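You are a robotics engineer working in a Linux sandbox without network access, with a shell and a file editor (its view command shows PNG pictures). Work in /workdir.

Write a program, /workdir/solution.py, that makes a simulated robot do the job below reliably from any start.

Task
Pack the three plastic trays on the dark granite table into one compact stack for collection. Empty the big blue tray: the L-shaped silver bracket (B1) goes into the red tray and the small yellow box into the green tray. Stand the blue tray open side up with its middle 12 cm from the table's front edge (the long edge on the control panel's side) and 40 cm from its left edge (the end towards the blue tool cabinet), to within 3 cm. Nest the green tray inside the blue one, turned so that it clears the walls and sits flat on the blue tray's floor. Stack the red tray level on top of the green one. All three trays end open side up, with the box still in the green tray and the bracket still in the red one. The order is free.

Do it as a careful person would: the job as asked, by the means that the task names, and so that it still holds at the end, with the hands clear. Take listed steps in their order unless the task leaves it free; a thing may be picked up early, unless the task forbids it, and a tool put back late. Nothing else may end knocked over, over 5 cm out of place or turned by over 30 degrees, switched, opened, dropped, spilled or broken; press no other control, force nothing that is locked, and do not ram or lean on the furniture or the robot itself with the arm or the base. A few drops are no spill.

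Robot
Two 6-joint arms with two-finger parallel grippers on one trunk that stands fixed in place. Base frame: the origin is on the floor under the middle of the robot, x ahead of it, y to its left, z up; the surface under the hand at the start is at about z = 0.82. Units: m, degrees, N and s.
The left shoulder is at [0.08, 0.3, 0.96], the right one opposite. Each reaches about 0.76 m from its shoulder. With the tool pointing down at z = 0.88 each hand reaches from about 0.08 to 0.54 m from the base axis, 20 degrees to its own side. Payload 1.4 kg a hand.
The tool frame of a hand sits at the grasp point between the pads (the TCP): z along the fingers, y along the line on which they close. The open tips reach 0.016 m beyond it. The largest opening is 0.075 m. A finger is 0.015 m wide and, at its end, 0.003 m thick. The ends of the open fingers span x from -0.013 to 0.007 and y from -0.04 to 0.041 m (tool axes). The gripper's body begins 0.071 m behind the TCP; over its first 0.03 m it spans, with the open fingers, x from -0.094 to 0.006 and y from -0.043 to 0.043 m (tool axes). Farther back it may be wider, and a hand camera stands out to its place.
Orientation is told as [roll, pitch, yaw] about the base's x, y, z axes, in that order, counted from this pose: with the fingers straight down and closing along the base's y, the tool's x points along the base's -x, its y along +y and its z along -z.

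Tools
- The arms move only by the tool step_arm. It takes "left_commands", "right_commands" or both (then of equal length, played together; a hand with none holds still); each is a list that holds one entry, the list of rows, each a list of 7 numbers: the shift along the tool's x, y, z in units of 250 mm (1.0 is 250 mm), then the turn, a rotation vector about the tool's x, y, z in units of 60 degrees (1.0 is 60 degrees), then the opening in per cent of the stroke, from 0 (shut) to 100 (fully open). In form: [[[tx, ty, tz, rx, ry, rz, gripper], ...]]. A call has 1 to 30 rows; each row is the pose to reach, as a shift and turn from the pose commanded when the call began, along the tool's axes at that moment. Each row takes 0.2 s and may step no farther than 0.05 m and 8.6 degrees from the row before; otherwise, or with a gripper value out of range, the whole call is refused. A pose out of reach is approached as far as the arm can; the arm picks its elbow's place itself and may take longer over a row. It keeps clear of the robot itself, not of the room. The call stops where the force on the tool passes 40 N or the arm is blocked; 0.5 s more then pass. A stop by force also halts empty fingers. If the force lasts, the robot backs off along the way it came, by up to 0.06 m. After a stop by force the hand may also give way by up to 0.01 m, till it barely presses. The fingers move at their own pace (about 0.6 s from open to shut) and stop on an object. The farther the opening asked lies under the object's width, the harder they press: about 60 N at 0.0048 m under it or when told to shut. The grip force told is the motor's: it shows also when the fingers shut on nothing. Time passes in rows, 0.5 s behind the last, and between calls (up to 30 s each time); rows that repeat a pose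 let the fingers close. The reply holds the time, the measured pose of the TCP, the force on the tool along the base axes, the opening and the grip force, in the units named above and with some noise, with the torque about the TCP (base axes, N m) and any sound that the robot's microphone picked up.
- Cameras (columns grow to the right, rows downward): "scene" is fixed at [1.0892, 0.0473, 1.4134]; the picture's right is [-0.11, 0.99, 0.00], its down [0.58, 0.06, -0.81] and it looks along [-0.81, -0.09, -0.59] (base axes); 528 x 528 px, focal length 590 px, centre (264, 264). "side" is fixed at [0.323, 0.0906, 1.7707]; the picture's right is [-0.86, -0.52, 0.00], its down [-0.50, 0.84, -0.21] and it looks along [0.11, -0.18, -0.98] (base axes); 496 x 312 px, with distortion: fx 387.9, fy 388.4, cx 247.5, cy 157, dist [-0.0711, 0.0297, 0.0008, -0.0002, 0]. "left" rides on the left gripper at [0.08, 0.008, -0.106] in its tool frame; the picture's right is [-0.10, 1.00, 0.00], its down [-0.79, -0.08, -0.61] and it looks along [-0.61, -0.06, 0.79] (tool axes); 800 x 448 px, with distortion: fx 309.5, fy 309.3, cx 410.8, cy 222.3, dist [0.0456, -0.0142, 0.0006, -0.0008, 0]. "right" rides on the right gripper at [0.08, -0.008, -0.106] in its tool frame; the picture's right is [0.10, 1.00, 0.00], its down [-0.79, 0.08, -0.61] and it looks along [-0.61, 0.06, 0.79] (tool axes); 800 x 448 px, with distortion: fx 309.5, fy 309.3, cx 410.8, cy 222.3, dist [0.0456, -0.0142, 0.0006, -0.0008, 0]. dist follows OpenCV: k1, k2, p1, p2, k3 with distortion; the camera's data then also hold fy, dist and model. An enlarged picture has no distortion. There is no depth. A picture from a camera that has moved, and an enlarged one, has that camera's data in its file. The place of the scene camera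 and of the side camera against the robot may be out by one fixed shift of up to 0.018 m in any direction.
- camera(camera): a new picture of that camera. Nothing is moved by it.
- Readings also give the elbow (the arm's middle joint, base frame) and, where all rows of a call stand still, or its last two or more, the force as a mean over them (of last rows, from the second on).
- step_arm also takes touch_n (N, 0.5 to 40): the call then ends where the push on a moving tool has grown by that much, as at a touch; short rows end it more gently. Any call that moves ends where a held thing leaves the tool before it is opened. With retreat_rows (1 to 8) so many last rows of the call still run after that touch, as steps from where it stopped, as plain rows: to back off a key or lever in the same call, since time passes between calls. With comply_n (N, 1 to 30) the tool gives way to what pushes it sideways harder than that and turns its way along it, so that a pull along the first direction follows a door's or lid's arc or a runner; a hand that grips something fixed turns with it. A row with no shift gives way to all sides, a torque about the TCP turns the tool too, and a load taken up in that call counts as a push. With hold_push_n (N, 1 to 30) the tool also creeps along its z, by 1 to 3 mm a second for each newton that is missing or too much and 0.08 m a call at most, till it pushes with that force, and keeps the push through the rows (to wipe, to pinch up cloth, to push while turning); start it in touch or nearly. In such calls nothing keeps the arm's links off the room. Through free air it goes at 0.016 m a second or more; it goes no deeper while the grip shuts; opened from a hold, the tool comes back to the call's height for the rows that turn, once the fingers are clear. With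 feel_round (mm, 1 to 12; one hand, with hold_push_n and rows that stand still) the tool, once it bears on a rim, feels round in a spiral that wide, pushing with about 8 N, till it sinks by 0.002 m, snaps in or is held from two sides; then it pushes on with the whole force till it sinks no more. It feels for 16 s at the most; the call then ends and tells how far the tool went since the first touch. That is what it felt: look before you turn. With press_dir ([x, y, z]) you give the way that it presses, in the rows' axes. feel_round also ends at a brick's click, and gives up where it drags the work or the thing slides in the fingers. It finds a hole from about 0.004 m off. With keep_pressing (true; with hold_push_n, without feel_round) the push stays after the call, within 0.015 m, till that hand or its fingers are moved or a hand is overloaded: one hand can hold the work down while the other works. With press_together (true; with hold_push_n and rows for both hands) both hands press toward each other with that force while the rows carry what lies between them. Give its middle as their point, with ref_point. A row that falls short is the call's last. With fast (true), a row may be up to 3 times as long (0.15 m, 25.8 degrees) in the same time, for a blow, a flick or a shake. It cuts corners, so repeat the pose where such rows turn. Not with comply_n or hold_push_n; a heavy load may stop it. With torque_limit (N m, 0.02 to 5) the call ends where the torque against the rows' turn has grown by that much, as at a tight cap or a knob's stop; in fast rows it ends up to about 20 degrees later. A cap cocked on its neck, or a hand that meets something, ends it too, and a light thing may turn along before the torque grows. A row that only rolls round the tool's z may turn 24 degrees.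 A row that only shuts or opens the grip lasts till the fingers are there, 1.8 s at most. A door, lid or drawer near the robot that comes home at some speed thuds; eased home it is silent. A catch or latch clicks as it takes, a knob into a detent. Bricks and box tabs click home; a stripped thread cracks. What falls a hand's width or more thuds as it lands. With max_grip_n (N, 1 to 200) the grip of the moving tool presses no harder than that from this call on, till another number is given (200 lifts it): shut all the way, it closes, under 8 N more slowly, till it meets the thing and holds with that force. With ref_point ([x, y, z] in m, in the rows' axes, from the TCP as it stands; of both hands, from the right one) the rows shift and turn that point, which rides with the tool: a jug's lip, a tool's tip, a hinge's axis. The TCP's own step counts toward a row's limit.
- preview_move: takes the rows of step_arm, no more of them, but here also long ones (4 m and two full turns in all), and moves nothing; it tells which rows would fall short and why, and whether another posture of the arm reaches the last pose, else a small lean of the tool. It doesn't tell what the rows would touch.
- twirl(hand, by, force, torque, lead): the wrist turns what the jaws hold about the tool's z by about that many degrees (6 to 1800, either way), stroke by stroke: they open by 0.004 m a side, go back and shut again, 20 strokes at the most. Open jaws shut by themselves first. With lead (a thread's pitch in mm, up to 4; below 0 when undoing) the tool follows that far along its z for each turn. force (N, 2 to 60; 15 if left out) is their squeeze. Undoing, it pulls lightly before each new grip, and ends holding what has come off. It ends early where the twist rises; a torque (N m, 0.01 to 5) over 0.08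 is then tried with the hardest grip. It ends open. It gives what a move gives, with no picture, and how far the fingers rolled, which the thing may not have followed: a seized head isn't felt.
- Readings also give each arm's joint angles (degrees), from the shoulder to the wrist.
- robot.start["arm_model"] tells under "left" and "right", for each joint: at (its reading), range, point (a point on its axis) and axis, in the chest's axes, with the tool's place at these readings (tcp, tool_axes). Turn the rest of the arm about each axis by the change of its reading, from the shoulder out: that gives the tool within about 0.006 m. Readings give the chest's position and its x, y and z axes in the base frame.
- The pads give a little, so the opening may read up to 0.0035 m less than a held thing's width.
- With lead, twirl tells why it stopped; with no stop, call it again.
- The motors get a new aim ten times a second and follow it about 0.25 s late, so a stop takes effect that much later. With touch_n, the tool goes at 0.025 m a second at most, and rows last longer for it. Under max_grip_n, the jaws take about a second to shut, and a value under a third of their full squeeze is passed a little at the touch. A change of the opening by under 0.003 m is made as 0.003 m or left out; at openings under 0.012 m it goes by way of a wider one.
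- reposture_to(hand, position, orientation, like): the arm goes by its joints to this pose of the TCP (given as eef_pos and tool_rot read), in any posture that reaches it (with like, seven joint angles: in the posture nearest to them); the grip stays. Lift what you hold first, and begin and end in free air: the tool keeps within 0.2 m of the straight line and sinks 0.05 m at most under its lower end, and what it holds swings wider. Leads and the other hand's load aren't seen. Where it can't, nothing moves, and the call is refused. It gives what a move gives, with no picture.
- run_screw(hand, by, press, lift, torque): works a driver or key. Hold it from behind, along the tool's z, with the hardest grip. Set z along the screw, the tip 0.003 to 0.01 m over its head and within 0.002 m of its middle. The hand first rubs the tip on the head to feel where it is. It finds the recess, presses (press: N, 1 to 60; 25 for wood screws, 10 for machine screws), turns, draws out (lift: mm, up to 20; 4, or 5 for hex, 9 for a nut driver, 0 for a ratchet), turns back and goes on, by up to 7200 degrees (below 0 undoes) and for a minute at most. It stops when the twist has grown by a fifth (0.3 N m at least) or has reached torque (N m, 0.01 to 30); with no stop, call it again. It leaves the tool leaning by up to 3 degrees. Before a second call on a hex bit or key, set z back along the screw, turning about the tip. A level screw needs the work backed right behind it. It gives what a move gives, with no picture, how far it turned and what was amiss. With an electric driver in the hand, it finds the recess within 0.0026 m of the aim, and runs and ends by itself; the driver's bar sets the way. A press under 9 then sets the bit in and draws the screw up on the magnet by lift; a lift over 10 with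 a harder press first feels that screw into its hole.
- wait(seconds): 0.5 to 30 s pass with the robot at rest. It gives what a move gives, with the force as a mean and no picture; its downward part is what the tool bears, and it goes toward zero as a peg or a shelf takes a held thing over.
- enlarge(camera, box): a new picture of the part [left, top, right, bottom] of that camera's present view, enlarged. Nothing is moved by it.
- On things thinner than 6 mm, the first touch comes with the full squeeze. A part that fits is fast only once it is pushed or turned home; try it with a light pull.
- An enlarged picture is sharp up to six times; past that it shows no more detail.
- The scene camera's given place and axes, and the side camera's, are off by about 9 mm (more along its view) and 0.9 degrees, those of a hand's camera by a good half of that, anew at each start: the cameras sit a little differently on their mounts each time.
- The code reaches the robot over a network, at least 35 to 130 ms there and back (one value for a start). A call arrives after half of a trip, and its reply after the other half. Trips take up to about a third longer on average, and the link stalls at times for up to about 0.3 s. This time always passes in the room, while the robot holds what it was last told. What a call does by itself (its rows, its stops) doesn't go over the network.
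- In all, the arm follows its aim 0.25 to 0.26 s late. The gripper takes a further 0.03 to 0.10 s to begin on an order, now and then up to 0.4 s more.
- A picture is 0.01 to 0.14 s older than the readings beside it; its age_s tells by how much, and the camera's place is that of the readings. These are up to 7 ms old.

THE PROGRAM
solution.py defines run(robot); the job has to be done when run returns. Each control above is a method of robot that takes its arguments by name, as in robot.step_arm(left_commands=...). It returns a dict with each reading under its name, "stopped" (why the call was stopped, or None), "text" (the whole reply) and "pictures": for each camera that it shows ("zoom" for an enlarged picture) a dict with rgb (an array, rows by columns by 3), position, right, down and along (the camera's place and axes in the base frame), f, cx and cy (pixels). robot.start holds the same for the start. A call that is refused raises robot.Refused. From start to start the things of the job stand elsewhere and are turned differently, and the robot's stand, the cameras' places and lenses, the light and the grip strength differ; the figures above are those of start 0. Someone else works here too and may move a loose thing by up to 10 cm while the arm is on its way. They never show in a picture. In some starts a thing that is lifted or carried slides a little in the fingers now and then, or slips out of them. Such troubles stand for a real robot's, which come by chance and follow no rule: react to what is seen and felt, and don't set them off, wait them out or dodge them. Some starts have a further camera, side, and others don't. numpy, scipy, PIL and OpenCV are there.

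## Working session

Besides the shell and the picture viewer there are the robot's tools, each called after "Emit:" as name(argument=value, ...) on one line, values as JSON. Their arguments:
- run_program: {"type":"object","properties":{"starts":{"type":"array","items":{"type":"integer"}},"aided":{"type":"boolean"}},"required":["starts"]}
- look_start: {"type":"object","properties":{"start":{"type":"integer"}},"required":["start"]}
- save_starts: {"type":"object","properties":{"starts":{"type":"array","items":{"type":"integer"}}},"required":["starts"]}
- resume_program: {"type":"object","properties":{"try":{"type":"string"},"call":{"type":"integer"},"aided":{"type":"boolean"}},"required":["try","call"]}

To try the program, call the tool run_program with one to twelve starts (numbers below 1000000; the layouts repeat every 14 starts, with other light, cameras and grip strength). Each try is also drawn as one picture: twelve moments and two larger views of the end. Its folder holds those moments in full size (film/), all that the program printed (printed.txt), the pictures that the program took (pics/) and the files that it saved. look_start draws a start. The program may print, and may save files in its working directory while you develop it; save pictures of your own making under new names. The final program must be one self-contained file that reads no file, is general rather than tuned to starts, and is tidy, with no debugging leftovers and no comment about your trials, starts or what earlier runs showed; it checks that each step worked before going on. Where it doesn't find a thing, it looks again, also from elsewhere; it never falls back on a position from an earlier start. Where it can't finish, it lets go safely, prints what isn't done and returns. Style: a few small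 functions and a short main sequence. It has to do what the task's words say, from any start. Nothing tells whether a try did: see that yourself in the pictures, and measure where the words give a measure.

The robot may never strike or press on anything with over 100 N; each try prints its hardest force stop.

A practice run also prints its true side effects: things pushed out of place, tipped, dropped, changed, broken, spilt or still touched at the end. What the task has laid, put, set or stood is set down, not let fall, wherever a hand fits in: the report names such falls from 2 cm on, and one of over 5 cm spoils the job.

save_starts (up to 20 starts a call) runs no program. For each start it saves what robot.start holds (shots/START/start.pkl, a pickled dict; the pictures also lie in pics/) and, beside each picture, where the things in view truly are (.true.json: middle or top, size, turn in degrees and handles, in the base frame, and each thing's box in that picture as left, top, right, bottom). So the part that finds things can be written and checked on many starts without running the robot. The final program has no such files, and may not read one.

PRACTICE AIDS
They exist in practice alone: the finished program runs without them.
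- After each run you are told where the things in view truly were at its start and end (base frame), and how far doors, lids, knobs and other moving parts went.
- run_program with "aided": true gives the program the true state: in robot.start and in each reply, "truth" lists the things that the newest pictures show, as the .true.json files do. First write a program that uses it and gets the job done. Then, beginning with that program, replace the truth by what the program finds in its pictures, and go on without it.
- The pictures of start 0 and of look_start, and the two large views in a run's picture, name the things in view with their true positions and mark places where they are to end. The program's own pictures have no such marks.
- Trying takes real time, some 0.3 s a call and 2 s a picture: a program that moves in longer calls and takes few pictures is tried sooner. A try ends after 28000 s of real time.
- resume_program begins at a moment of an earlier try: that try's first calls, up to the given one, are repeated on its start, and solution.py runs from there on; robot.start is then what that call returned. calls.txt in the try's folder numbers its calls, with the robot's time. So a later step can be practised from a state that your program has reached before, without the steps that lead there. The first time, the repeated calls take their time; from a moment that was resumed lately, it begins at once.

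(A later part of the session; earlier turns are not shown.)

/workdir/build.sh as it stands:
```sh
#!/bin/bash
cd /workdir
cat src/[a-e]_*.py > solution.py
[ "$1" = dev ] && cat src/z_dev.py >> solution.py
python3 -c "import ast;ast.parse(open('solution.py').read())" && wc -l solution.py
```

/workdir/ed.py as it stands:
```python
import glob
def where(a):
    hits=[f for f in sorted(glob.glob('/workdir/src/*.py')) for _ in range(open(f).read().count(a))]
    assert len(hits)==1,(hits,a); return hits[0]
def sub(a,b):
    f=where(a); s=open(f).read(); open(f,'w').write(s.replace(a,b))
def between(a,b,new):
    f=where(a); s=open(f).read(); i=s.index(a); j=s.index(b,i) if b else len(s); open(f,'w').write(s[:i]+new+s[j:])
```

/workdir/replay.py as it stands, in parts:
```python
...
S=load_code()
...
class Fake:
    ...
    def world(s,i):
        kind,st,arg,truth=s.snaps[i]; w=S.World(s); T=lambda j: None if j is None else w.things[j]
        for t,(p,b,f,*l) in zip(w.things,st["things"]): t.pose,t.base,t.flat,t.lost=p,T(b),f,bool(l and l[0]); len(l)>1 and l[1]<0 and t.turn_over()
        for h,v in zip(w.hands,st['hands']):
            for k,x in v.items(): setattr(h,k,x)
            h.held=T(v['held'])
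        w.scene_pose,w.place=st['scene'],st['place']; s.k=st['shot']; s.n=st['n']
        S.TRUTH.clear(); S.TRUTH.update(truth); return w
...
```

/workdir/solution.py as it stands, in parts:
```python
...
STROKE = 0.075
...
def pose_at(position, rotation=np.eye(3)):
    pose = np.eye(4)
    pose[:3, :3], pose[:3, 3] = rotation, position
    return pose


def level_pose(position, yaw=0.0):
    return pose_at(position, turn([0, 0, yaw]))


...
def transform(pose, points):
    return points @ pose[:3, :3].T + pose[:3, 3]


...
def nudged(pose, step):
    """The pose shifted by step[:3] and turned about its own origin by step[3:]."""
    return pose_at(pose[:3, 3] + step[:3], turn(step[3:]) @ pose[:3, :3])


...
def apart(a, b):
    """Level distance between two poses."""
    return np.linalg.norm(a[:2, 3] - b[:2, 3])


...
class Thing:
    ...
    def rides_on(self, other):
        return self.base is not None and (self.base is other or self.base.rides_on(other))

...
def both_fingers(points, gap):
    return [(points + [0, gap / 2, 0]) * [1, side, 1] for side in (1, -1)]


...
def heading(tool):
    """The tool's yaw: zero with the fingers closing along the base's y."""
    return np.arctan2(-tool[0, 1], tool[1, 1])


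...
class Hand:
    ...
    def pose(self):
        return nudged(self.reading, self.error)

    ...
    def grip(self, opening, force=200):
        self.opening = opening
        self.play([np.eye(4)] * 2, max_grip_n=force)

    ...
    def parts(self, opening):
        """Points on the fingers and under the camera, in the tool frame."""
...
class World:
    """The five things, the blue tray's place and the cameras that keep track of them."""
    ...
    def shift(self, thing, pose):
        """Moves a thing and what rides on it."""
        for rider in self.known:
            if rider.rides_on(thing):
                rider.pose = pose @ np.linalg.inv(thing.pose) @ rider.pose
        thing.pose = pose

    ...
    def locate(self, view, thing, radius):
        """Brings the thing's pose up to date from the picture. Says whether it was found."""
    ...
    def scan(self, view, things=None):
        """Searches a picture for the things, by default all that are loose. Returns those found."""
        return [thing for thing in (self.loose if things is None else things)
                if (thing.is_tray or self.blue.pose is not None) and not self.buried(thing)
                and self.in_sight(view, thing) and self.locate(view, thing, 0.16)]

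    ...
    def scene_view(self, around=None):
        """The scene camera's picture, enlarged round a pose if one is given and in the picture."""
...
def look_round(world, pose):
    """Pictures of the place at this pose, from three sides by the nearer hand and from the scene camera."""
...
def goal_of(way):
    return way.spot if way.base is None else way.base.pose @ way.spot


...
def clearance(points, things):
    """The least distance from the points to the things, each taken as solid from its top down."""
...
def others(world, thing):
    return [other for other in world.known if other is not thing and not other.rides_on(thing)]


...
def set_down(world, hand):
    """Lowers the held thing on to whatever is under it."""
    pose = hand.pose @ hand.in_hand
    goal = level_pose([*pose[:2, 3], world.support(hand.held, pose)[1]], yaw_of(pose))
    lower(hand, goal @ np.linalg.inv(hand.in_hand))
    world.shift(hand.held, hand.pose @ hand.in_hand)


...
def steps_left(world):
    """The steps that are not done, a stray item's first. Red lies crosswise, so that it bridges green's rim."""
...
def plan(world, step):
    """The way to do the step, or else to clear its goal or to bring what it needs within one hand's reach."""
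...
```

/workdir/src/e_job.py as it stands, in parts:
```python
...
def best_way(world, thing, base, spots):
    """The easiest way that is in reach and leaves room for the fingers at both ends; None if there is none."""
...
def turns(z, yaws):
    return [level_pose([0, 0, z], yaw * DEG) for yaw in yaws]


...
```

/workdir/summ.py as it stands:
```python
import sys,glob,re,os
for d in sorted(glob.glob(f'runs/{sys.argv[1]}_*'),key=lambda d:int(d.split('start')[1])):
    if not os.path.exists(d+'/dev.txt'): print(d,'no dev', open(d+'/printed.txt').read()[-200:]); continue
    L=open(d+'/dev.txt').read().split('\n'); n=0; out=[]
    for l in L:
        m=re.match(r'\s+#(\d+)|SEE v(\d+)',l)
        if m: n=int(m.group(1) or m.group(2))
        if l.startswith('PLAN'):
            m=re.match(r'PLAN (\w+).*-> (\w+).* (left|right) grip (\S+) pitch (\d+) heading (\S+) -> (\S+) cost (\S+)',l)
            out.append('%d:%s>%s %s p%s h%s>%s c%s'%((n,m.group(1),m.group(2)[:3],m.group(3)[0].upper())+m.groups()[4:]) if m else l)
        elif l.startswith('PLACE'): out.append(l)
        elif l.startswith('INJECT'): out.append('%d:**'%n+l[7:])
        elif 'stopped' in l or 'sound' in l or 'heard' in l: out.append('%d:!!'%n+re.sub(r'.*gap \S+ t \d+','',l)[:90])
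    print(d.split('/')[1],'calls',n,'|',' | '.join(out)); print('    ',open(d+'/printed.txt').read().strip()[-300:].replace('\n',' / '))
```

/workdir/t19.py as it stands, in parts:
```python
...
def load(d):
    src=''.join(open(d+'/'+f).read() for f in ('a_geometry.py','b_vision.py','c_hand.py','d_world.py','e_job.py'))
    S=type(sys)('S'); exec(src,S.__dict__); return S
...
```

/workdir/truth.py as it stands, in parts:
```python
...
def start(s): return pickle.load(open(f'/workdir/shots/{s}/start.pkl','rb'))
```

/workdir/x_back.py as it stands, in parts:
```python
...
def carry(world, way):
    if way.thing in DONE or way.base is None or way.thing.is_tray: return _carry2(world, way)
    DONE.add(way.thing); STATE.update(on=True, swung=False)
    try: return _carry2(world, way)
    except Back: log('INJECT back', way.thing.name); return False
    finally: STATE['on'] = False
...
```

```bash
cd /workdir && python3 - <<'E'
from ed import sub, between
sub('''    def parts(self, opening):
        """Points on the fingers and under the camera, in the tool frame."""
''','''    def parts(self, widest, narrowest):
        """Points on the camera and on the fingers as they go from one opening to the other, in the tool frame."""
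''')
sub('''        return np.vstack(both_fingers(finger, opening) + [camera])
''','''        openings = np.linspace(widest, narrowest, int((widest - narrowest) / 0.005) + 1)
        return np.vstack([side for opening in openings for side in both_fingers(finger, opening)] + [camera])
''')
sub('''            parts = way.hand.parts(way.opening)
            room = min(clearance(transform(start, parts), world.known),
                       clearance(transform(end, parts), others(world, thing)))
''','''            wide, swept = (way.hand.parts(way.opening, least) for least in (way.opening, way.width))
            room = min(clearance(transform(start, wide), world.known),
                       *(clearance(transform(tool, swept), others(world, thing)) for tool in (start, end)))
''')
sub('''    swept = np.vstack([hand.parts(opening) for opening in np.arange(STROKE, 0, -0.01)])
''','''    swept = hand.parts(STROKE, 0.005)
''')
sub('''        views = look_round(world, item.pose)
        points = upstanding''','''        world.scan(world.scene_view(), world.trays)
        views = look_round(world, item.pose)
        points = upstanding''')
sub('world.locate(view, item, 0.1) and sum(world.locate(each, item, 0) for each in views) > 2 and item.flat\n','world.locate(view, item, 0.13) and sum(world.locate(each, item, 0) for each in views) > 2 and item.flat\n')
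E
./build.sh; awk 'length>120' solution.py
cat > t41.py <<'E'
import pickle,json,glob,numpy as np,sys,time
from multiprocessing import Pool
from replay import S
NAMES=('incoming tray','pass tray','reject tray','stylus box','angle bracket')
class R: pass
def desc(way): return way and '%s %s p%.0f h%.0f c%.1f'%(way.thing.name[:3],way.hand.side[0],np.arccos(-way.grip[2,2])/S.DEG,S.heading(way.thing.pose@way.grip)/S.DEG,way.cost)
def one(n):
    r=R(); r.start=pickle.load(open(f'shots/{n}/start.pkl','rb'))
    T={}
    for f in glob.glob(f'shots/{n}/pics/*.true.json'):
        j=json.load(open(f)); j=j if isinstance(j,list) else j.get('things',j)
        for t in j: T[t['name']]=t
    w=S.World(r)
    for th,nm in zip(w.things,NAMES):
        t=T[nm]; th.pose=S.level_pose([*t['centre'][:2],.82 if th.is_tray else .824],np.radians(t['yaw'])); th.flat=True; th.lost=False
        if th is w.bracket: th.pose=th.pose@S.pose_at([-.007,-.006,0])
        if not th.is_tray: th.base=w.blue
    w.place=S.level_pose([*(np.array(T['granite table']['centre'][:2])+[-.49,.43]),.82],np.pi/2); out=[]
    for phase in range(2):
        for i in range(9):
            st=S.steps_left(w)
            if not st: break
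            t=time.process_time()
            try: way=S.plan(w,st[0])
            except S.Unfinished as e: out.append(str(e)); break
            out.append(desc(way)+' %.1fs'%(time.process_time()-t)); w.shift(way.thing,S.goal_of(way)); way.thing.base=way.base
        w.place=S.nudged(w.place,np.r_[.03,.05,0,0,0,.2]); out.append('//')
    return '%d '%n+' | '.join(out)
with Pool(8) as p: print('\n'.join(p.map(one,range(14))))
E
OMP_NUM_THREADS=1 python3 t41.py
```

```text
1380 solution.py
0 blu l p25 h-0 c11.6 0.1s | bra l p35 h-0 c15.1 0.7s | yel r p25 h-0 c13.0 0.5s | gre r p15 h-58 c10.3 0.1s | red l p25 h-9 c10.7 0.1s | // | blu l p15 h-0 c13.7 0.4s | //
1 blu r p15 h-0 c10.2 0.1s | bra l p25 h-0 c13.3 0.4s | yel r p15 h-0 c10.6 0.2s | gre r p15 h-74 c9.3 0.1s | red l p15 h-41 c10.3 0.1s | // | blu r p15 h-0 c12.8 0.6s | //
2 blu l p25 h-0 c11.8 0.1s | bra l p35 h-0 c15.6 0.8s | yel r p25 h-0 c13.6 0.5s | gre r p15 h27 c11.0 0.1s | red l p25 h20 c10.9 0.1s | // | blu l p15 h-0 c13.7 0.4s | //
3 blu r p25 h-0 c12.0 0.1s | bra l p25 h-90 c11.8 0.3s | yel r p15 h-0 c11.2 0.3s | gre r p25 h57 c11.3 0.1s | red l p15 h-51 c9.8 0.1s | // | blu l p15 h-0 c12.9 0.6s | //
4 blu r p25 h-0 c12.1 0.1s | bra l p35 h-0 c16.3 0.7s | yel r p25 h-0 c13.0 0.5s | gre r p15 h-52 c9.8 0.1s | red l p25 h-25 c12.6 0.1s | // | blu r p25 h-0 c14.5 0.7s | //
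5 blu l p15 h-0 c9.8 0.1s | bra l p15 h-0 c10.5 0.3s | yel r p25 h-0 c12.5 0.5s | gre r p15 h46 c12.0 0.1s | red l p15 h-39 c9.2 0.1s | // | blu l p15 h-0 c12.3 0.5s | //
6 blu r p25 h-0 c11.6 0.1s | bra l p25 h-0 c13.1 0.4s | yel r p15 h-0 c11.3 0.2s | gre r p15 h-70 c9.9 0.1s | red l p15 h34 c12.4 0.1s | // | blu r p15 h-0 c12.8 0.6s | //
7 blu r p15 h-0 c10.2 0.1s | bra l p25 h-0 c12.8 0.4s | yel r p15 h-0 c10.8 0.2s | gre r p15 h-101 c10.8 0.2s | red l p15 h-0 c10.3 0.1s | // | blu r p15 h-0 c12.8 0.6s | //
8 blu r p25 h-0 c12.1 0.1s | bra l p35 h-0 c15.5 0.9s | yel r p25 h-0 c13.3 0.5s | gre r p15 h-77 c10.8 0.1s | red l p25 h-17 c11.7 0.1s | // | blu r p25 h-0 c14.5 0.6s | //
9 blu l p15 h-0 c10.9 0.1s | bra l p25 h-90 c12.1 0.3s | yel r p15 h-0 c11.0 0.2s | gre r p15 h-76 c10.8 0.2s | red l p15 h23 c10.3 0.1s | // | blu l p15 h-0 c12.9 0.6s | //
10 blu l p15 h-0 c10.1 0.1s | bra l p15 h-90 c10.6 0.3s | yel r p15 h-0 c11.2 0.2s | gre r p15 h38 c10.8 0.1s | red l p15 h-21 c9.1 0.1s | // | blu l p15 h-0 c11.4 0.6s | //
11 blu r p25 h-0 c11.8 0.1s | bra l p25 h-90 c12.5 0.3s | yel r p15 h-0 c11.3 0.2s | gre r p15 h-57 c10.0 0.1s | red l p25 h-47 c12.6 0.1s | // | blu l p15 h-0 c12.9 0.6s | //
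12 blu r p15 h-0 c10.8 0.1s | bra l p35 h-0 c16.2 0.7s | yel r p25 h-0 c13.0 0.5s | gre r p15 h-90 c11.1 0.2s | red l p25 h-18 c12.4 0.1s | // | blu r p25 h-0 c14.5 0.6s | //
13 blu l p25 h-0 c12.0 0.1s | bra l p25 h-90 c12.3 0.3s | yel r p15 h-0 c11.8 0.2s | gre r p15 h-3 c9.8 0.1s | red l p15 h-29 c10.7 0.1s | // | blu l p15 h-0 c12.9 0.6s | //
```

```bash
cd /workdir && cat > t42.py <<'E'
import pickle,json,glob,numpy as np,sys,collections
from multiprocessing import Pool
from replay import S
NAMES=('incoming tray','pass tray','reject tray','stylus box','angle bracket')
class R: pass
def one(n):
    r=R(); r.start=pickle.load(open(f'shots/{n}/start.pkl','rb'))
    T={}
    for f in glob.glob(f'shots/{n}/pics/*.true.json'):
        j=json.load(open(f)); j=j if isinstance(j,list) else j.get('things',j)
        for t in j: T[t['name']]=t
    rng=np.random.default_rng(n); out=[]
    for trial in range(8):
        w=S.World(r)
        for th,nm in zip(w.things,NAMES):
            t=T[nm]; th.pose=S.level_pose([*t['centre'][:2],.82 if th.is_tray else .824],np.radians(t['yaw'])); th.flat=True; th.lost=False
            if th is w.bracket: th.pose=th.pose@S.pose_at([-.007,-.006,0])
            if not th.is_tray: th.base=w.blue; th.pose=S.nudged(th.pose,np.r_[rng.normal(0,.002,2),0,0,0,rng.normal(0,.03)])
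        w.shift(w.blue,S.level_pose([*(np.array(T['granite table']['centre'][:2])+[-.49,.43]+rng.uniform(-.005,.015,2)),.82],-np.pi/2))
        for h in w.hands: h.error=np.r_[rng.normal(0,.003,3),rng.normal(0,2*S.DEG,3)]
        for item,tray in w.loads:
            res=[]
            for h in (.018,.04):
                item.headroom=h; way=S.best_way(w,item,tray,S.turns(S.FLOOR,range(0,360,45)))
                res.append('None' if way is None else 'p%.0f w%.0f'%(np.arccos(-way.grip[2,2])/S.DEG,1000*way.width))
                if way is None: res[-1]+=' lift ok' if S.best_way(w,item,None,[item.pose]) else ' stuck'
            out.append((item.name[:3],*res))
            w.shift(item,tray.pose@S.pose_at([0,0,.004])); item.base=tray
    return out
with Pool(8) as p: rs=sum(p.map(one,range(14)),[])
for k,v in sorted(collections.Counter(rs).items()): print(k,v)
E
OMP_NUM_THREADS=1 python3 t42.py
```

```text
('bra', 'p15 w18', 'p15 w18') 15
('bra', 'p15 w18', 'p15 w22') 5
('bra', 'p15 w18', 'p25 w18') 5
('bra', 'p15 w22', 'p15 w22') 11
('bra', 'p15 w22', 'p25 w18') 1
('bra', 'p25 w18', 'p25 w18') 14
('bra', 'p25 w18', 'p25 w22') 8
('bra', 'p25 w22', 'p25 w22') 6
('bra', 'p25 w22', 'p35 w18') 8
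('bra', 'p25 w22', 'p35 w22') 9
('bra', 'p35 w18', 'p35 w18') 1
('bra', 'p35 w18', 'p35 w22') 1
('bra', 'p35 w18', 'p45 w22') 1
('bra', 'p35 w22', 'p35 w22') 20
('bra', 'p35 w22', 'p35 w60') 4
('bra', 'p45 w22', 'p45 w22') 3
('yel', 'None stuck', 'None stuck') 2
('yel', 'p15 w22', 'p15 w22') 57
('yel', 'p15 w22', 'p25 w22') 11
('yel', 'p25 w22', 'p25 w22') 35
('yel', 'p25 w22', 'p35 w22') 5
('yel', 'p35 w22', 'p35 w22') 1
('yel', 'p5 w22', 'p15 w22') 1
```

```bash
cd /workdir && sed -i 's/if not way.thing.is_tray and not STATE.get(.swung.):/if False:/' x_back.py && ./build.sh dev && cat x_back.py >> solution.py
```

```text
1494 solution.py
```

Emit:
run_program(starts=[2,4,7,12], aided=true)

```text
start 2: the program ran to its end; ended at 324 s after 233 calls; force stops 0; side effects: none; picture: runs/034_start2/film.png
truly, at the start (base frame, m): angle bracket middle [0.622, 0.064, 0.831], turned -90.0 degrees; reject tray middle [0.524, 0.265, 0.837], turned -160.0 degrees; stylus box middle [0.619, -0.026, 0.832], turned 0.0 degrees; pass tray middle [0.531, -0.204, 0.837], turned 117.0 degrees; incoming tray middle [0.589, 0.036, 0.834], turned -90.0 degrees; granite table middle [1.0, -0.43, 0.755], turned -90.0 degrees; program dial middle [0.69, -0.294, 0.852], turned to 0.0 degrees (shut 0.0, open 150.0); speed dial middle [0.69, -0.228, 0.852], turned to 75.0 degrees (shut 0.0, open 150.0); minus y key middle [0.696, -0.378, 0.847], slid to -0.0 (shut 0.0, open 0.003); minus x key middle [0.726, -0.348, 0.847], slid to -0.0 (shut 0.0, open 0.003); down key middle [0.704, -0.454, 0.847], slid to -0.0 (shut 0.0, open 0.003); plus x key middle [0.726, -0.408, 0.847], slid to -0.0 (shut 0.0, open 0.003); back light switch middle [0.756, -0.29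, 0.846], turned to -11.0 degrees (shut -11.0, open 11.0); dome light switch middle [0.756, -0.255, 0.846], turned to -11.0 degrees (shut -11.0, open 11.0); park key middle [0.704, -0.5, 0.847], slid to -0.0 (shut 0.0, open 0.003); plus y key middle [0.756, -0.378, 0.847], slid to -0.0 (shut 0.0, open 0.003)
truly, at the end (base frame, m): angle bracket middle [0.525, 0.085, 0.87], turned -91.0 degrees; reject tray middle [0.517, 0.094, 0.876], turned -179.0 degrees; stylus box middle [0.515, 0.097, 0.836], turned 0.0 degrees; pass tray middle [0.515, 0.096, 0.841], turned 90.0 degrees; incoming tray middle [0.515, 0.097, 0.834], turned -90.0 degrees; granite table middle [1.0, -0.43, 0.755], turned -90.0 degrees; program dial middle [0.69, -0.294, 0.852], turned to 0.0 degrees (shut 0.0, open 150.0); minus y key middle [0.696, -0.378, 0.847], slid to -0.0 (shut 0.0, open 0.003); speed dial middle [0.69, -0.228, 0.852], turned to 75.0 degrees (shut 0.0, open 150.0); down key middle [0.704, -0.454, 0.847], slid to -0.0 (shut 0.0, open 0.003); minus x key middle [0.726, -0.348, 0.847], slid to -0.0 (shut 0.0, open 0.003); plus x key middle [0.726, -0.408, 0.847], slid to -0.0 (shut 0.0, open 0.003); park key middle [0.704, -0.5, 0.847], slid to -0.0 (shut 0.0, open 0.003); run key middle [0.704, -0.54, 0.847], slid to -0.0 (shut 0.0, open 0.003); plus y key middle [0.756, -0.378, 0.847], slid to -0.0 (shut 0.0, open 0.003); up key middle [0.751, -0.454, 0.847], slid to -0.0 (shut 0.0, open 0.003)
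truly, parts that move: program dial turns from 0 (shut) to 150 (open) degrees: 0 at the start, 0 to 0 on the way, 0 at the end; speed dial turns from 0 (shut) to 150 (open) degrees: 75 at the start, 75 to 75 on the way, 75 at the end; minus y key slides from 0 (shut) to 3 (open) mm: -0 at the start, -0 to -0 on the way, -0 at the end; minus x key slides from 0 (shut) to 3 (open) mm: -0 at the start, -0 to -0 on the way, -0 at the end; down key slides from 0 (shut) to 3 (open) mm: -0 at the start, -0 to -0 on the way, -0 at the end; plus x key slides from 0 (shut) to 3 (open) mm: -0 at the start, -0 to -0 on the way, -0 at the end; back light switch turns from -11 (shut) to 11 (open) degrees: -11 at the start, -11 to -11 on the way, -11 at the end; dome light switch turns from -11 (shut) to 11 (open) degrees: -11 at the start, -11 to -11 on the way, -11 at the end
The trays are stacked, with the box in the green one and the bracket in the red one.

start 4: the program ran to its end; ended at 397 s after 269 calls; force stops 0; side effects: none; picture: runs/034_start4/film.png
truly, at the start (base frame, m): angle bracket middle [0.63, -0.027, 0.831], turned -90.0 degrees; reject tray middle [0.551, 0.176, 0.837], turned 65.0 degrees; stylus box middle [0.627, -0.117, 0.832], turned 0.0 degrees; pass tray middle [0.509, -0.337, 0.837], turned 38.0 degrees; incoming tray middle [0.597, -0.055, 0.834], turned -90.0 degrees; granite table middle [1.0, -0.48, 0.755], turned -90.0 degrees; speed dial middle [0.69, -0.278, 0.852], turned to 75.0 degrees (shut 0.0, open 150.0); program dial middle [0.69, -0.344, 0.852], turned to 0.0 degrees (shut 0.0, open 150.0); minus y key middle [0.696, -0.428, 0.847], slid to -0.0 (shut 0.0, open 0.003); minus x key middle [0.726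, -0.398, 0.847], slid to -0.0 (shut 0.0, open 0.003); dome light switch middle [0.756, -0.305, 0.846], turned to -11.0 degrees (shut -11.0, open 11.0); ring light switch middle [0.756, -0.27, 0.846], turned to 11.0 degrees (shut -11.0, open 11.0); back light switch middle [0.756, -0.34, 0.846], turned to -11.0 degrees (shut -11.0, open 11.0); plus x key middle [0.726, -0.458, 0.847], slid to -0.0 (shut 0.0, open 0.003); down key middle [0.704, -0.504, 0.847], slid to -0.0 (shut 0.0, open 0.003); plus y key middle [0.756, -0.428, 0.847], slid to -0.0 (shut 0.0, open 0.003)
truly, at the end (base frame, m): angle bracket middle [0.52, 0.031, 0.87], turned -179.0 degrees; reject tray middle [0.524, 0.045, 0.876], turned 1.0 degrees; stylus box middle [0.526, 0.05, 0.836], turned 46.0 degrees; pass tray middle [0.525, 0.049, 0.841], turned 91.0 degrees; incoming tray middle [0.522, 0.046, 0.834], turned -89.0 degrees; granite table middle [1.0, -0.48, 0.755], turned -90.0 degrees; program dial middle [0.69, -0.344, 0.852], turned to 0.0 degrees (shut 0.0, open 150.0); minus y key middle [0.696, -0.428, 0.847], slid to -0.0 (shut 0.0, open 0.003); speed dial middle [0.69, -0.278, 0.852], turned to 75.0 degrees (shut 0.0, open 150.0); down key middle [0.704, -0.504, 0.847], slid to -0.0 (shut 0.0, open 0.003); minus x key middle [0.726, -0.398, 0.847], slid to -0.0 (shut 0.0, open 0.003); plus x key middle [0.726, -0.458, 0.847], slid to -0.0 (shut 0.0, open 0.003); park key middle [0.704, -0.55, 0.847], slid to -0.0 (shut 0.0, open 0.003); back light switch middle [0.756, -0.34, 0.846], turned to -11.0 degrees (shut -11.0, open 11.0); plus y key middle [0.756, -0.428, 0.847], slid to -0.0 (shut 0.0, open 0.003); run key middle [0.704, -0.59, 0.847], slid to -0.0 (shut 0.0,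 open 0.003)
truly, parts that move: speed dial turns from 0 (shut) to 150 (open) degrees: 75 at the start, 75 to 75 on the way, 75 at the end; program dial turns from 0 (shut) to 150 (open) degrees: 0 at the start, 0 to 0 on the way, 0 at the end; minus y key slides from 0 (shut) to 3 (open) mm: -0 at the start, -0 to -0 on the way, -0 at the end; minus x key slides from 0 (shut) to 3 (open) mm: -0 at the start, -0 to -0 on the way, -0 at the end; dome light switch turns from -11 (shut) to 11 (open) degrees: -11 at the start, -11 to -11 on the way, -11 at the end; ring light switch turns from -11 (shut) to 11 (open) degrees: 11 at the start, 11 to 11 on the way, 11 at the end; back light switch turns from -11 (shut) to 11 (open) degrees: -11 at the start, -11 to -11 on the way, -11 at the end; plus x key slides from 0 (shut) to 3 (open) mm: -0 at the start, -0 to -0 on the way, -0 at the end
The trays are stacked, with the box in the green one and the bracket in the red one.

start 7: the program ran to its end; ended at 385 s after 260 calls; force stops 0; side effects: none; picture: runs/034_start7/film.png
truly, at the start (base frame, m): angle bracket middle [0.569, -0.041, 0.831], turned -90.0 degrees; reject tray middle [0.47, 0.185, 0.837], turned 0.0 degrees; stylus box middle [0.566, -0.131, 0.832], turned 0.0 degrees; pass tray middle [0.481, -0.322, 0.837], turned -11.0 degrees; incoming tray middle [0.536, -0.069, 0.834], turned -90.0 degrees; granite table middle [0.95, -0.48, 0.755], turned -90.0 degrees; speed dial middle [0.64, -0.278, 0.852], turned to 75.0 degrees (shut 0.0, open 150.0); program dial middle [0.64, -0.344, 0.852], turned to 0.0 degrees (shut 0.0, open 150.0); minus y key middle [0.646, -0.428, 0.847], slid to -0.0 (shut 0.0, open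 0.003); minus x key middle [0.676, -0.398, 0.847], slid to -0.0 (shut 0.0, open 0.003); dome light switch middle [0.706, -0.305, 0.846], turned to -11.0 degrees (shut -11.0, open 11.0); back light switch middle [0.706, -0.34, 0.846], turned to -11.0 degrees (shut -11.0, open 11.0); ring light switch middle [0.706, -0.27, 0.846], turned to 11.0 degrees (shut -11.0, open 11.0); plus x key middle [0.676, -0.458, 0.847], slid to -0.0 (shut 0.0, open 0.003); down key middle [0.654, -0.504, 0.847], slid to -0.0 (shut 0.0, open 0.003); plus y key middle [0.706, -0.428, 0.847], slid to -0.0 (shut 0.0, open 0.003)
truly, at the end (base frame, m): angle bracket middle [0.506, 0.012, 0.87], turned 12.0 degrees; reject tray middle [0.491, 0.006, 0.876], turned 12.0 degrees; stylus box middle [0.489, 0.009, 0.836], turned 101.0 degrees; pass tray middle [0.49, 0.007, 0.841], turned 102.0 degrees; incoming tray middle [0.49, 0.005, 0.834], turned -78.0 degrees; granite table middle [0.95, -0.48, 0.755], turned -90.0 degrees; program dial middle [0.64, -0.344, 0.852], turned to 0.0 degrees (shut 0.0, open 150.0); speed dial middle [0.64, -0.278, 0.852], turned to 75.0 degrees (shut 0.0, open 150.0); minus y key middle [0.646, -0.428, 0.847], slid to -0.0 (shut 0.0, open 0.003); minus x key middle [0.676, -0.398, 0.847], slid to -0.0 (shut 0.0, open 0.003); down key middle [0.654, -0.504, 0.847], slid to -0.0 (shut 0.0, open 0.003); plus x key middle [0.676, -0.458, 0.847], slid to -0.0 (shut 0.0, open 0.003); back light switch middle [0.706, -0.34, 0.846], turned to -11.0 degrees (shut -11.0, open 11.0); dome light switch middle [0.706, -0.305, 0.846], turned to -11.0 degrees (shut -11.0, open 11.0); park key middle [0.654, -0.55, 0.847], slid to -0.0 (shut 0.0, open 0.003); plus y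 key middle [0.706, -0.428, 0.847], slid to -0.0 (shut 0.0, open 0.003)
truly, parts that move: speed dial turns from 0 (shut) to 150 (open) degrees: 75 at the start, 75 to 75 on the way, 75 at the end; program dial turns from 0 (shut) to 150 (open) degrees: 0 at the start, 0 to 0 on the way, 0 at the end; minus y key slides from 0 (shut) to 3 (open) mm: -0 at the start, -0 to -0 on the way, -0 at the end; minus x key slides from 0 (shut) to 3 (open) mm: -0 at the start, -0 to -0 on the way, -0 at the end; dome light switch turns from -11 (shut) to 11 (open) degrees: -11 at the start, -11 to -11 on the way, -11 at the end; back light switch turns from -11 (shut) to 11 (open) degrees: -11 at the start, -11 to -11 on the way, -11 at the end; ring light switch turns from -11 (shut) to 11 (open) degrees: 11 at the start, 11 to 11 on the way, 11 at the end; plus x key slides from 0 (shut) to 3 (open) mm: -0 at the start, -0 to -0 on the way, -0 at the end
meError('repeats')
                             ^^^^^^^^^^^^^^^^^^^^^^^^^^^^^
RuntimeError: repeats

start 12: the program ran to its end; ended at 365 s after 258 calls; force stops 0; side effects: none; picture: runs/034_start12/film.png
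truly, at the start (base frame, m): angle bracket middle [0.601, -0.067, 0.831], turned -90.0 degrees; reject tray middle [0.545, 0.174, 0.837], turned -18.0 degrees; stylus box middle [0.598, -0.157, 0.832], turned 0.0 degrees; pass tray middle [0.511, -0.319, 0.837], turned 0.0 degrees; incoming tray middle [0.568, -0.095, 0.834], turned -90.0 degrees; granite table middle [1.0, -0.48, 0.755], turned -90.0 degrees; speed dial middle [0.69, -0.278, 0.852], turned to 75.0 degrees (shut 0.0, open 150.0); program dial middle [0.69, -0.344, 0.852], turned to 0.0 degrees (shut 0.0, open 150.0); minus y key middle [0.696, -0.428, 0.847], slid to -0.0 (shut 0.0, open 0.003); minus x key middle [0.726, -0.398, 0.847], slid to -0.0 (shut 0.0, open 0.003); dome light switch middle [0.756, -0.305, 0.846], turned to -11.0 degrees (shut -11.0, open 11.0); back light switch middle [0.756, -0.34, 0.846], turned to -11.0 degrees (shut -11.0, open 11.0); ring light switch middle [0.756, -0.27, 0.846], turned to 11.0 degrees (shut -11.0, open 11.0); plus x key middle [0.726, -0.458, 0.847], slid to -0.0 (shut 0.0, open 0.003); down key middle [0.704, -0.504, 0.847], slid to -0.0 (shut 0.0, open 0.003); plus y key middle [0.756, -0.428, 0.847], slid to -0.0 (shut 0.0, open 0.003)
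truly, at the end (base frame, m): angle bracket middle [0.553, -0.1, 0.87], turned -77.0 degrees; reject tray middle [0.538, -0.098, 0.876], turned 12.0 degrees; stylus box middle [0.539, -0.094, 0.836], turned 101.0 degrees; pass tray middle [0.539, -0.096, 0.841], turned 102.0 degrees; incoming tray middle [0.541, -0.096, 0.834], turned -78.0 degrees; granite table middle [1.0, -0.48, 0.755], turned -90.0 degrees; program dial middle [0.69, -0.344, 0.852], turned to 0.0 degrees (shut 0.0, open 150.0); speed dial middle [0.69, -0.278, 0.852], turned to 75.0 degrees (shut 0.0, open 150.0); minus y key middle [0.696, -0.428, 0.847], slid to -0.0 (shut 0.0, open 0.003); minus x key middle [0.726, -0.398, 0.847], slid to -0.0 (shut 0.0, open 0.003); down key middle [0.704, -0.504, 0.847], slid to -0.0 (shut 0.0, open 0.003); plus x key middle [0.726, -0.458, 0.847], slid to -0.0 (shut 0.0, open 0.003); park key middle [0.704, -0.55, 0.847], slid to -0.0 (shut 0.0, open 0.003); back light switch middle [0.756, -0.34, 0.846], turned to -11.0 degrees (shut -11.0, open 11.0); dome light switch middle [0.756, -0.305, 0.846], turned to -11.0 degrees (shut -11.0, open 11.0); plus y key middle [0.756, -0.428, 0.847], slid to -0.0 (shut 0.0, open 0.003)
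truly, parts that move: speed dial turns from 0 (shut) to 150 (open) degrees: 75 at the start, 75 to 75 on the way, 75 at the end; program dial turns from 0 (shut) to 150 (open) degrees: 0 at the start, 0 to 0 on the way, 0 at the end; minus y key slides from 0 (shut) to 3 (open) mm: -0 at the start, -0 to -0 on the way, -0 at the end; minus x key slides from 0 (shut) to 3 (open) mm: -0 at the start, -0 to -0 on the way, -0 at the end; dome light switch turns from -11 (shut) to 11 (open) degrees: -11 at the start, -11 to -11 on the way, -11 at the end; back light switch turns from -11 (shut) to 11 (open) degrees: -11 at the start, -11 to -11 on the way, -11 at the end; ring light switch turns from -11 (shut) to 11 (open) degrees: 11 at the start, 11 to 11 on the way, 11 at the end; plus x key slides from 0 (shut) to 3 (open) mm: -0 at the start, -0 to -0 on the way, -0 at the end
meError('repeats')
                             ^^^^^^^^^^^^^^^^^^^^^^^^^^^^^
RuntimeError: repeats
```

```bash
cd /workdir && python3 summ.py 034 | sed 's/.*place 1/place 1/' | cut -c1-500; n=$(grep -n "INJECT place 2" runs/034_start7/dev.txt | cut -d: -f1); tail -n +$n runs/034_start7/dev.txt | head -24 | cut -c1-260
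```

```text
place 1 | 158:blue>Non L p15 h-0>11 c10.5 | 183:red>gre L p25 h20>13 c11.1 | 209:**place 2 | 209:blue>Non L p15 h13>-0 c10.3
     The trays are stacked, with the box in the green one and the bracket in the red one.
place 1 | 164:red>Non L p15 h-25>12 c9.9 | 186:blue>Non R p25 h-0>12 c11.4 | 208:red>gre L p35 h12>-78 c12.4 | 234:**place 2 | 234:blue>Non L p15 h12>0 c12.6 | 245:blue>Non L p15 h12>0 c12.1
     The trays are stacked, with the box in the green one and the bracket in the red one.
place 1 | 169:blue>Non R p15 h1>11 c9.7 | 191:red>gre L p15 h0>12 c9.7 | 220:**place 2 | 220:blue>Non R p15 h11>-0 c11.9 | 230:blue>Non R p15 h11>-0 c11.9 | 240:blue>Non R p15 h11>-0 c11.9 | 250:blue>Non R p15 h11>-0 c11.9 | 260:blue>Non R p15 h11>-0 c11.9
     meError('repeats') /                              ^^^^^^^^^^^^^^^^^^^^^^^^^^^^^ / RuntimeError: repeats
place 1 | 169:blue>Non R p15 h0>11 c10.2 | 191:red>gre L p45 h-18>11 c14.2 | 220:**place 2 | 220:blue>Non R p25 h12>-0 c13.5 | 228:blue>Non R p25 h12>-0 c13.5 | 238:blue>Non R p25 h12>-0 c13.5 | 248:blue>Non R p25 h12>-0 c13.5 | 258:blue>Non R p25 h12>-0 c13.5
     meError('repeats') /                              ^^^^^^^^^^^^^^^^^^^^^^^^^^^^^ / RuntimeError: repeats
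INJECT place 2
PLAN blue tray -> None right grip (94,-4,28) pitch 15 heading 11 -> -0 cost 11.9 0.3s
   #221 right rows 18 len 303 g36 -> (467,-86,972) rot (2,-19,9) F (-6,-3,-3) gap 27.3 t 331  
  miss (1,-1,2)
SEE v222_90.jpg 0.2s blu* (493,3,0) -79 t0 e(3,-2,0)-1 T0 | gre* (494,6,4) 102 t0 e(4,-1,0)-0 T0 | red* (494,5,39) 12 t0 e(3,-1,0)-0 T0 | yel (492,11,8) 101 t0 e(3,2,-0)0 T0 | bra* (507,10,43) 12 t0 e(1,-2,0)-0 T0
  hand right err (3,-10,-10) (-3,4,2) 
   #223 right rows 8 len 58 g36 -> (505,-80,932) rot (2,-20,9) F (-6,-3,-2) gap 27.3 t 334  
  miss (0,-1,1)
SEE v224_91.jpg 0.2s blu (493,3,0) -79 t0 e(3,-2,0)-1 T0 | gre* (494,6,4) 102 t0 e(4,-1,0)-0 T0 | red* (494,5,39) 12 t0 e(3,-1,0)-0 T0 | yel (492,11,8) 102 t0 e(3,2,-0)1 T0 | bra* (507,10,43) 12 t0 e(1,-2,0)-0 T0
  hand right err (1,-9,-8) (-3,4,2) 
   #225 right rows 5 len 58 g36 -> (463,-88,960) rot (2,-18,9) F (4,2,1) gap 27.3 t 336  
  miss (-3,-0,-1)
SEE v227_92.jpg 0.3s blu* (493,3,0) -79 t0 e(3,-2,0)-1 T0 | gre* (493,6,4) 102 t0 e(3,-1,0)-0 T0 | red* (494,5,39) 12 t0 e(3,-1,0)-0 T0 | yel (490,10,8) 102 t0 e(1,1,-0)1 T0 | bra* (506,10,43) 12 t0 e(-0,-2,0)-0 T0
  hand right err (2,-10,-10) (-3,4,2) 
   #228 right rows 18 len 301 g100 -> (359,-358,1039) rot (0,-20,33) F (1,0,-1) gap 75.0 t 341  
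  miss (1,1,-1)
SEE v229_93.jpg 0.1s blu* (492,2,0) -79 t0 e(2,-3,0)-1 T0 | gre (492,5,4) 102 t0 e(2,-2,0)-0 T0 | red* (493,5,39) 11 t0 e(2,-1,0)-1 T0 | yel (490,9,8) 102 t0 e(1,-0,-0)1 T0 | bra* (510,11,43) 11 t0 e(4,-1,0)-1 T0
SEE v230_94.jpg 0.1s blu* (493,3,0) -79 t0 e(3,-2,0)-1 T0 | gre (492,6,4) 102 t0 e(2,-1,0)-0 T0 | red* (494,5,39) 11 t0 e(3,-1,0)-1 T0 | yel (490,10,8) 102 t0 e(1,1,-0)1 T0 | bra* (510,11,43) 11 t0 e(4,-1,0)-1 T0
PLAN blue tray -> None right grip (94,-4,28) pitch 15 heading 11 -> -0 cost 11.9 0.3s
   #231 right rows 17 len 303 g36 -> (467,-87,973) rot (2,-19,9) F (-5,-4,-2) gap 27.0 t 346  
  miss (2,0,2)
SEE v232_95.jpg 0.2s blu* (492,3,0) -79 t0 e(2,-2,0)-1 T0 | gre* (493,6,4) 101 t0 e(3,-1,0)-1 T0 | red* (493,5,39) 12 t0 e(2,-1,0)-0 T0 | yel (491,10,8) 101 t0 e(2,1,-0)0 T0 | bra* (506,10,43) 12 t0 e(0,-2,0)-0 T0
  hand right err (2,-10,-10) (-3,4,2) 
   #233 right rows 8 len 58 g36 -> (504,-78,932) rot (2,-20,9) F (-6,-2,-2) gap 27.0 t 348  
```

```bash
cd /workdir && python3 - <<'E'
from ed import sub, between
sub('''            may_be_hidden = seen and not thing.is_tray
''','''            may_be_hidden = any(tray.is_tray and (tray.rides_on(thing) or not thing.is_tray) for tray in seen)
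''')
sub('''        self.face = 1          # -1 while it lies upside down or on its side
''','''        self.face = 1          # -1 while it lies upside down or on its side
        self.missed = []       # the ways in which it could not be taken
''')
sub('''        yield way._replace(cost=cost)
''','''        misses = sum(missed.hand is hand and apart(missed.grip, grip) < 0.02 for missed in thing.missed)
        yield way._replace(cost=cost + 3 * (misses // 2))
''')
sub('''                set_down(world, way.hand)
    except Slipped:''','''                set_down(world, way.hand)
        else:
            thing.missed.append(way)
    except Slipped:''')
E
./build.sh dev && cat x_back.py >> solution.py; sed -i 's/if way.thing in DONE or way.base is None or way.thing.is_tray: return/if True: return/' solution.py; awk 'length>120' src/[a-e]_*.py
```

```text
1498 solution.py
```

Emit:
run_program(starts=[7,12,9], aided=true)

```text
start 7: the program ran to its end; ended at 275 s after 187 calls; force stops 0; side effects: none; picture: runs/035_start7/film.png
truly, at the start (base frame, m): angle bracket middle [0.569, -0.041, 0.831], turned -90.0 degrees; reject tray middle [0.47, 0.185, 0.837], turned 0.0 degrees; stylus box middle [0.566, -0.131, 0.832], turned 0.0 degrees; pass tray middle [0.481, -0.322, 0.837], turned -11.0 degrees; incoming tray middle [0.536, -0.069, 0.834], turned -90.0 degrees; granite table middle [0.95, -0.48, 0.755], turned -90.0 degrees; speed dial middle [0.64, -0.278, 0.852], turned to 75.0 degrees (shut 0.0, open 150.0); program dial middle [0.64, -0.344, 0.852], turned to 0.0 degrees (shut 0.0, open 150.0); minus y key middle [0.646, -0.428, 0.847], slid to -0.0 (shut 0.0, open 0.003); minus x key middle [0.676, -0.398, 0.847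], slid to -0.0 (shut 0.0, open 0.003); dome light switch middle [0.706, -0.305, 0.846], turned to -11.0 degrees (shut -11.0, open 11.0); back light switch middle [0.706, -0.34, 0.846], turned to -11.0 degrees (shut -11.0, open 11.0); ring light switch middle [0.706, -0.27, 0.846], turned to 11.0 degrees (shut -11.0, open 11.0); plus x key middle [0.676, -0.458, 0.847], slid to -0.0 (shut 0.0, open 0.003); down key middle [0.654, -0.504, 0.847], slid to -0.0 (shut 0.0, open 0.003); plus y key middle [0.706, -0.428, 0.847], slid to -0.0 (shut 0.0, open 0.003)
truly, at the end (base frame, m): angle bracket middle [0.481, 0.063, 0.87], turned -2.0 degrees; reject tray middle [0.466, 0.059, 0.876], turned 0.0 degrees; stylus box middle [0.463, 0.059, 0.836], turned 90.0 degrees; pass tray middle [0.465, 0.059, 0.841], turned 90.0 degrees; incoming tray middle [0.467, 0.057, 0.834], turned -90.0 degrees; granite table middle [0.95, -0.48, 0.755], turned -90.0 degrees; program dial middle [0.64, -0.344, 0.852], turned to 0.0 degrees (shut 0.0, open 150.0); speed dial middle [0.64, -0.278, 0.852], turned to 75.0 degrees (shut 0.0, open 150.0); minus y key middle [0.646, -0.428, 0.847], slid to -0.0 (shut 0.0, open 0.003); minus x key middle [0.676, -0.398, 0.847], slid to -0.0 (shut 0.0, open 0.003); down key middle [0.654, -0.504, 0.847], slid to -0.0 (shut 0.0, open 0.003); plus x key middle [0.676, -0.458, 0.847], slid to -0.0 (shut 0.0, open 0.003); back light switch middle [0.706, -0.34, 0.846], turned to -11.0 degrees (shut -11.0, open 11.0); dome light switch middle [0.706, -0.305, 0.846], turned to -11.0 degrees (shut -11.0, open 11.0); park key middle [0.654, -0.55, 0.847], slid to -0.0 (shut 0.0, open 0.003); plus y key middle [0.706, -0.428, 0.847], slid to -0.0 (shut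 0.0, open 0.003)
truly, parts that move: speed dial turns from 0 (shut) to 150 (open) degrees: 75 at the start, 75 to 75 on the way, 75 at the end; program dial turns from 0 (shut) to 150 (open) degrees: 0 at the start, 0 to 0 on the way, 0 at the end; minus y key slides from 0 (shut) to 3 (open) mm: -0 at the start, -0 to -0 on the way, -0 at the end; minus x key slides from 0 (shut) to 3 (open) mm: -0 at the start, -0 to -0 on the way, -0 at the end; dome light switch turns from -11 (shut) to 11 (open) degrees: -11 at the start, -11 to -11 on the way, -11 at the end; back light switch turns from -11 (shut) to 11 (open) degrees: -11 at the start, -11 to -11 on the way, -11 at the end; ring light switch turns from -11 (shut) to 11 (open) degrees: 11 at the start, 11 to 11 on the way, 11 at the end; plus x key slides from 0 (shut) to 3 (open) mm: -0 at the start, -0 to -0 on the way, -0 at the end
The trays are stacked, with the box in the green one and the bracket in the red one.

start 12: the program ran to its end; ended at 255 s after 187 calls; force stops 0; side effects: none; picture: runs/035_start12/film.png
truly, at the start (base frame, m): angle bracket middle [0.601, -0.067, 0.831], turned -90.0 degrees; reject tray middle [0.545, 0.174, 0.837], turned -18.0 degrees; stylus box middle [0.598, -0.157, 0.832], turned 0.0 degrees; pass tray middle [0.511, -0.319, 0.837], turned 0.0 degrees; incoming tray middle [0.568, -0.095, 0.834], turned -90.0 degrees; granite table middle [1.0, -0.48, 0.755], turned -90.0 degrees; speed dial middle [0.69, -0.278, 0.852], turned to 75.0 degrees (shut 0.0, open 150.0); program dial middle [0.69, -0.344, 0.852], turned to 0.0 degrees (shut 0.0, open 150.0); minus y key middle [0.696, -0.428, 0.847], slid to -0.0 (shut 0.0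, open 0.003); minus x key middle [0.726, -0.398, 0.847], slid to -0.0 (shut 0.0, open 0.003); dome light switch middle [0.756, -0.305, 0.846], turned to -11.0 degrees (shut -11.0, open 11.0); back light switch middle [0.756, -0.34, 0.846], turned to -11.0 degrees (shut -11.0, open 11.0); ring light switch middle [0.756, -0.27, 0.846], turned to 11.0 degrees (shut -11.0, open 11.0); plus x key middle [0.726, -0.458, 0.847], slid to -0.0 (shut 0.0, open 0.003); down key middle [0.704, -0.504, 0.847], slid to -0.0 (shut 0.0, open 0.003); plus y key middle [0.756, -0.428, 0.847], slid to -0.0 (shut 0.0, open 0.003)
truly, at the end (base frame, m): angle bracket middle [0.526, -0.149, 0.87], turned -90.0 degrees; reject tray middle [0.513, -0.141, 0.876], turned 0.0 degrees; stylus box middle [0.518, -0.141, 0.836], turned 89.0 degrees; pass tray middle [0.515, -0.141, 0.841], turned 90.0 degrees; incoming tray middle [0.516, -0.143, 0.834], turned -90.0 degrees; granite table middle [1.0, -0.48, 0.755], turned -90.0 degrees; program dial middle [0.69, -0.344, 0.852], turned to 0.0 degrees (shut 0.0, open 150.0); speed dial middle [0.69, -0.278, 0.852], turned to 75.0 degrees (shut 0.0, open 150.0); minus y key middle [0.696, -0.428, 0.847], slid to -0.0 (shut 0.0, open 0.003); minus x key middle [0.726, -0.398, 0.847], slid to -0.0 (shut 0.0, open 0.003); down key middle [0.704, -0.504, 0.847], slid to -0.0 (shut 0.0, open 0.003); plus x key middle [0.726, -0.458, 0.847], slid to -0.0 (shut 0.0, open 0.003); park key middle [0.704, -0.55, 0.847], slid to -0.0 (shut 0.0, open 0.003); back light switch middle [0.756, -0.34, 0.846], turned to -11.0 degrees (shut -11.0, open 11.0); dome light switch middle [0.756, -0.305, 0.846], turned to -11.0 degrees (shut -11.0, open 11.0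); plus y key middle [0.756, -0.428, 0.847], slid to -0.0 (shut 0.0, open 0.003)
truly, parts that move: speed dial turns from 0 (shut) to 150 (open) degrees: 75 at the start, 75 to 75 on the way, 75 at the end; program dial turns from 0 (shut) to 150 (open) degrees: 0 at the start, 0 to 0 on the way, 0 at the end; minus y key slides from 0 (shut) to 3 (open) mm: -0 at the start, -0 to -0 on the way, -0 at the end; minus x key slides from 0 (shut) to 3 (open) mm: -0 at the start, -0 to -0 on the way, -0 at the end; dome light switch turns from -11 (shut) to 11 (open) degrees: -11 at the start, -11 to -11 on the way, -11 at the end; back light switch turns from -11 (shut) to 11 (open) degrees: -11 at the start, -11 to -11 on the way, -11 at the end; ring light switch turns from -11 (shut) to 11 (open) degrees: 11 at the start, 11 to 11 on the way, 11 at the end; plus x key slides from 0 (shut) to 3 (open) mm: -0 at the start, -0 to -0 on the way, -0 at the end
The trays are stacked, with the box in the green one and the bracket in the red one.

start 9: the program ran to its end; ended at 445 s after 360 calls; force stops 0; side effects: reject tray tipped; reject tray on the floor; reject tray was dropped, not set down; picture: runs/035_start9/film.png
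truly, at the start (base frame, m): angle bracket middle [0.604, 0.083, 0.831], turned -90.0 degrees; reject tray middle [0.518, 0.272, 0.837], turned -157.0 degrees; stylus box middle [0.601, -0.007, 0.832], turned 0.0 degrees; pass tray middle [0.46, -0.193, 0.837], turned 14.0 degrees; incoming tray middle [0.571, 0.055, 0.834], turned -90.0 degrees; granite table middle [0.95, -0.43, 0.755], turned -90.0 degrees; program dial middle [0.64, -0.294, 0.852], turned to 0.0 degrees (shut 0.0, open 150.0); speed dial middle [0.64, -0.228, 0.852], turned to 75.0 degrees (shut 0.0, open 150.0); minus y key middle [0.646, -0.378, 0.847], slid to -0.0 (shut 0.0, open 0.003); minus x key middle [0.676, -0.348, 0.847], slid to -0.0 (shut 0.0, open 0.003); plus x key middle [0.676, -0.408, 0.847], slid to -0.0 (shut 0.0, open 0.003); down key middle [0.654, -0.454, 0.847], slid to -0.0 (shut 0.0, open 0.003); back light switch middle [0.706, -0.29, 0.846], turned to -11.0 degrees (shut -11.0, open 11.0); dome light switch middle [0.706, -0.255, 0.846], turned to -11.0 degrees (shut -11.0, open 11.0); plus y key middle [0.706, -0.378, 0.847], slid to -0.0 (shut 0.0, open 0.003); ring light switch middle [0.706, -0.22, 0.846], turned to 11.0 degrees (shut -11.0, open 11.0)
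truly, at the end (base frame, m): angle bracket middle [-0.091, -0.708, 0.007], turned 13.0 degrees; reject tray middle [-0.41, -0.729, 0.017], turned -8.0 degrees; stylus box middle [0.47, -0.077, 0.836], turned 94.0 degrees; pass tray middle [0.469, -0.077, 0.841], turned 95.0 degrees; incoming tray middle [0.463, -0.084, 0.834], turned -85.0 degrees; granite table middle [0.95, -0.43, 0.755], turned -90.0 degrees; program dial middle [0.64, -0.294, 0.852], turned to 0.0 degrees (shut 0.0, open 150.0); minus y key middle [0.646, -0.378, 0.847], slid to -0.0 (shut 0.0, open 0.003); down key middle [0.654, -0.454, 0.847], slid to -0.0 (shut 0.0, open 0.003); speed dial middle [0.64, -0.228, 0.852], turned to 75.0 degrees (shut 0.0, open 150.0); minus x key middle [0.676, -0.348, 0.847], slid to -0.0 (shut 0.0, open 0.003); plus x key middle [0.676, -0.408, 0.847], slid to -0.0 (shut 0.0, open 0.003); park key middle [0.654, -0.5, 0.847], slid to -0.0 (shut 0.0, open 0.003); run key middle [0.654, -0.54, 0.847], slid to -0.0 (shut 0.0, open 0.003); plus y key middle [0.706, -0.378, 0.847], slid to -0.0 (shut 0.0, open 0.003); up key middle [0.701, -0.454, 0.847], slid to -0.0 (shut 0.0, open 0.003)
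truly, parts that move: program dial turns from 0 (shut) to 150 (open) degrees: 0 at the start, 0 to 0 on the way, 0 at the end; speed dial turns from 0 (shut) to 150 (open) degrees: 75 at the start, 75 to 75 on the way, 75 at the end; minus y key slides from 0 (shut) to 3 (open) mm: -0 at the start, -0 to -0 on the way, -0 at the end; minus x key slides from 0 (shut) to 3 (open) mm: -0 at the start, -0 to -0 on the way, -0 at the end; plus x key slides from 0 (shut) to 3 (open) mm: -0 at the start, -0 to -0 on the way, -0 at the end; down key slides from 0 (shut) to 3 (open) mm: -0 at the start, -0 to -0 on the way, -0 at the end; back light switch turns from -11 (shut) to 11 (open) degrees: -11 at the start, -11 to -11 on the way, -11 at the end; dome light switch turns from -11 (shut) to 11 (open) degrees: -11 at the start, -11 to -11 on the way, -11 at the end
Stopped: the red tray was not found. Not in place: red tray.
```

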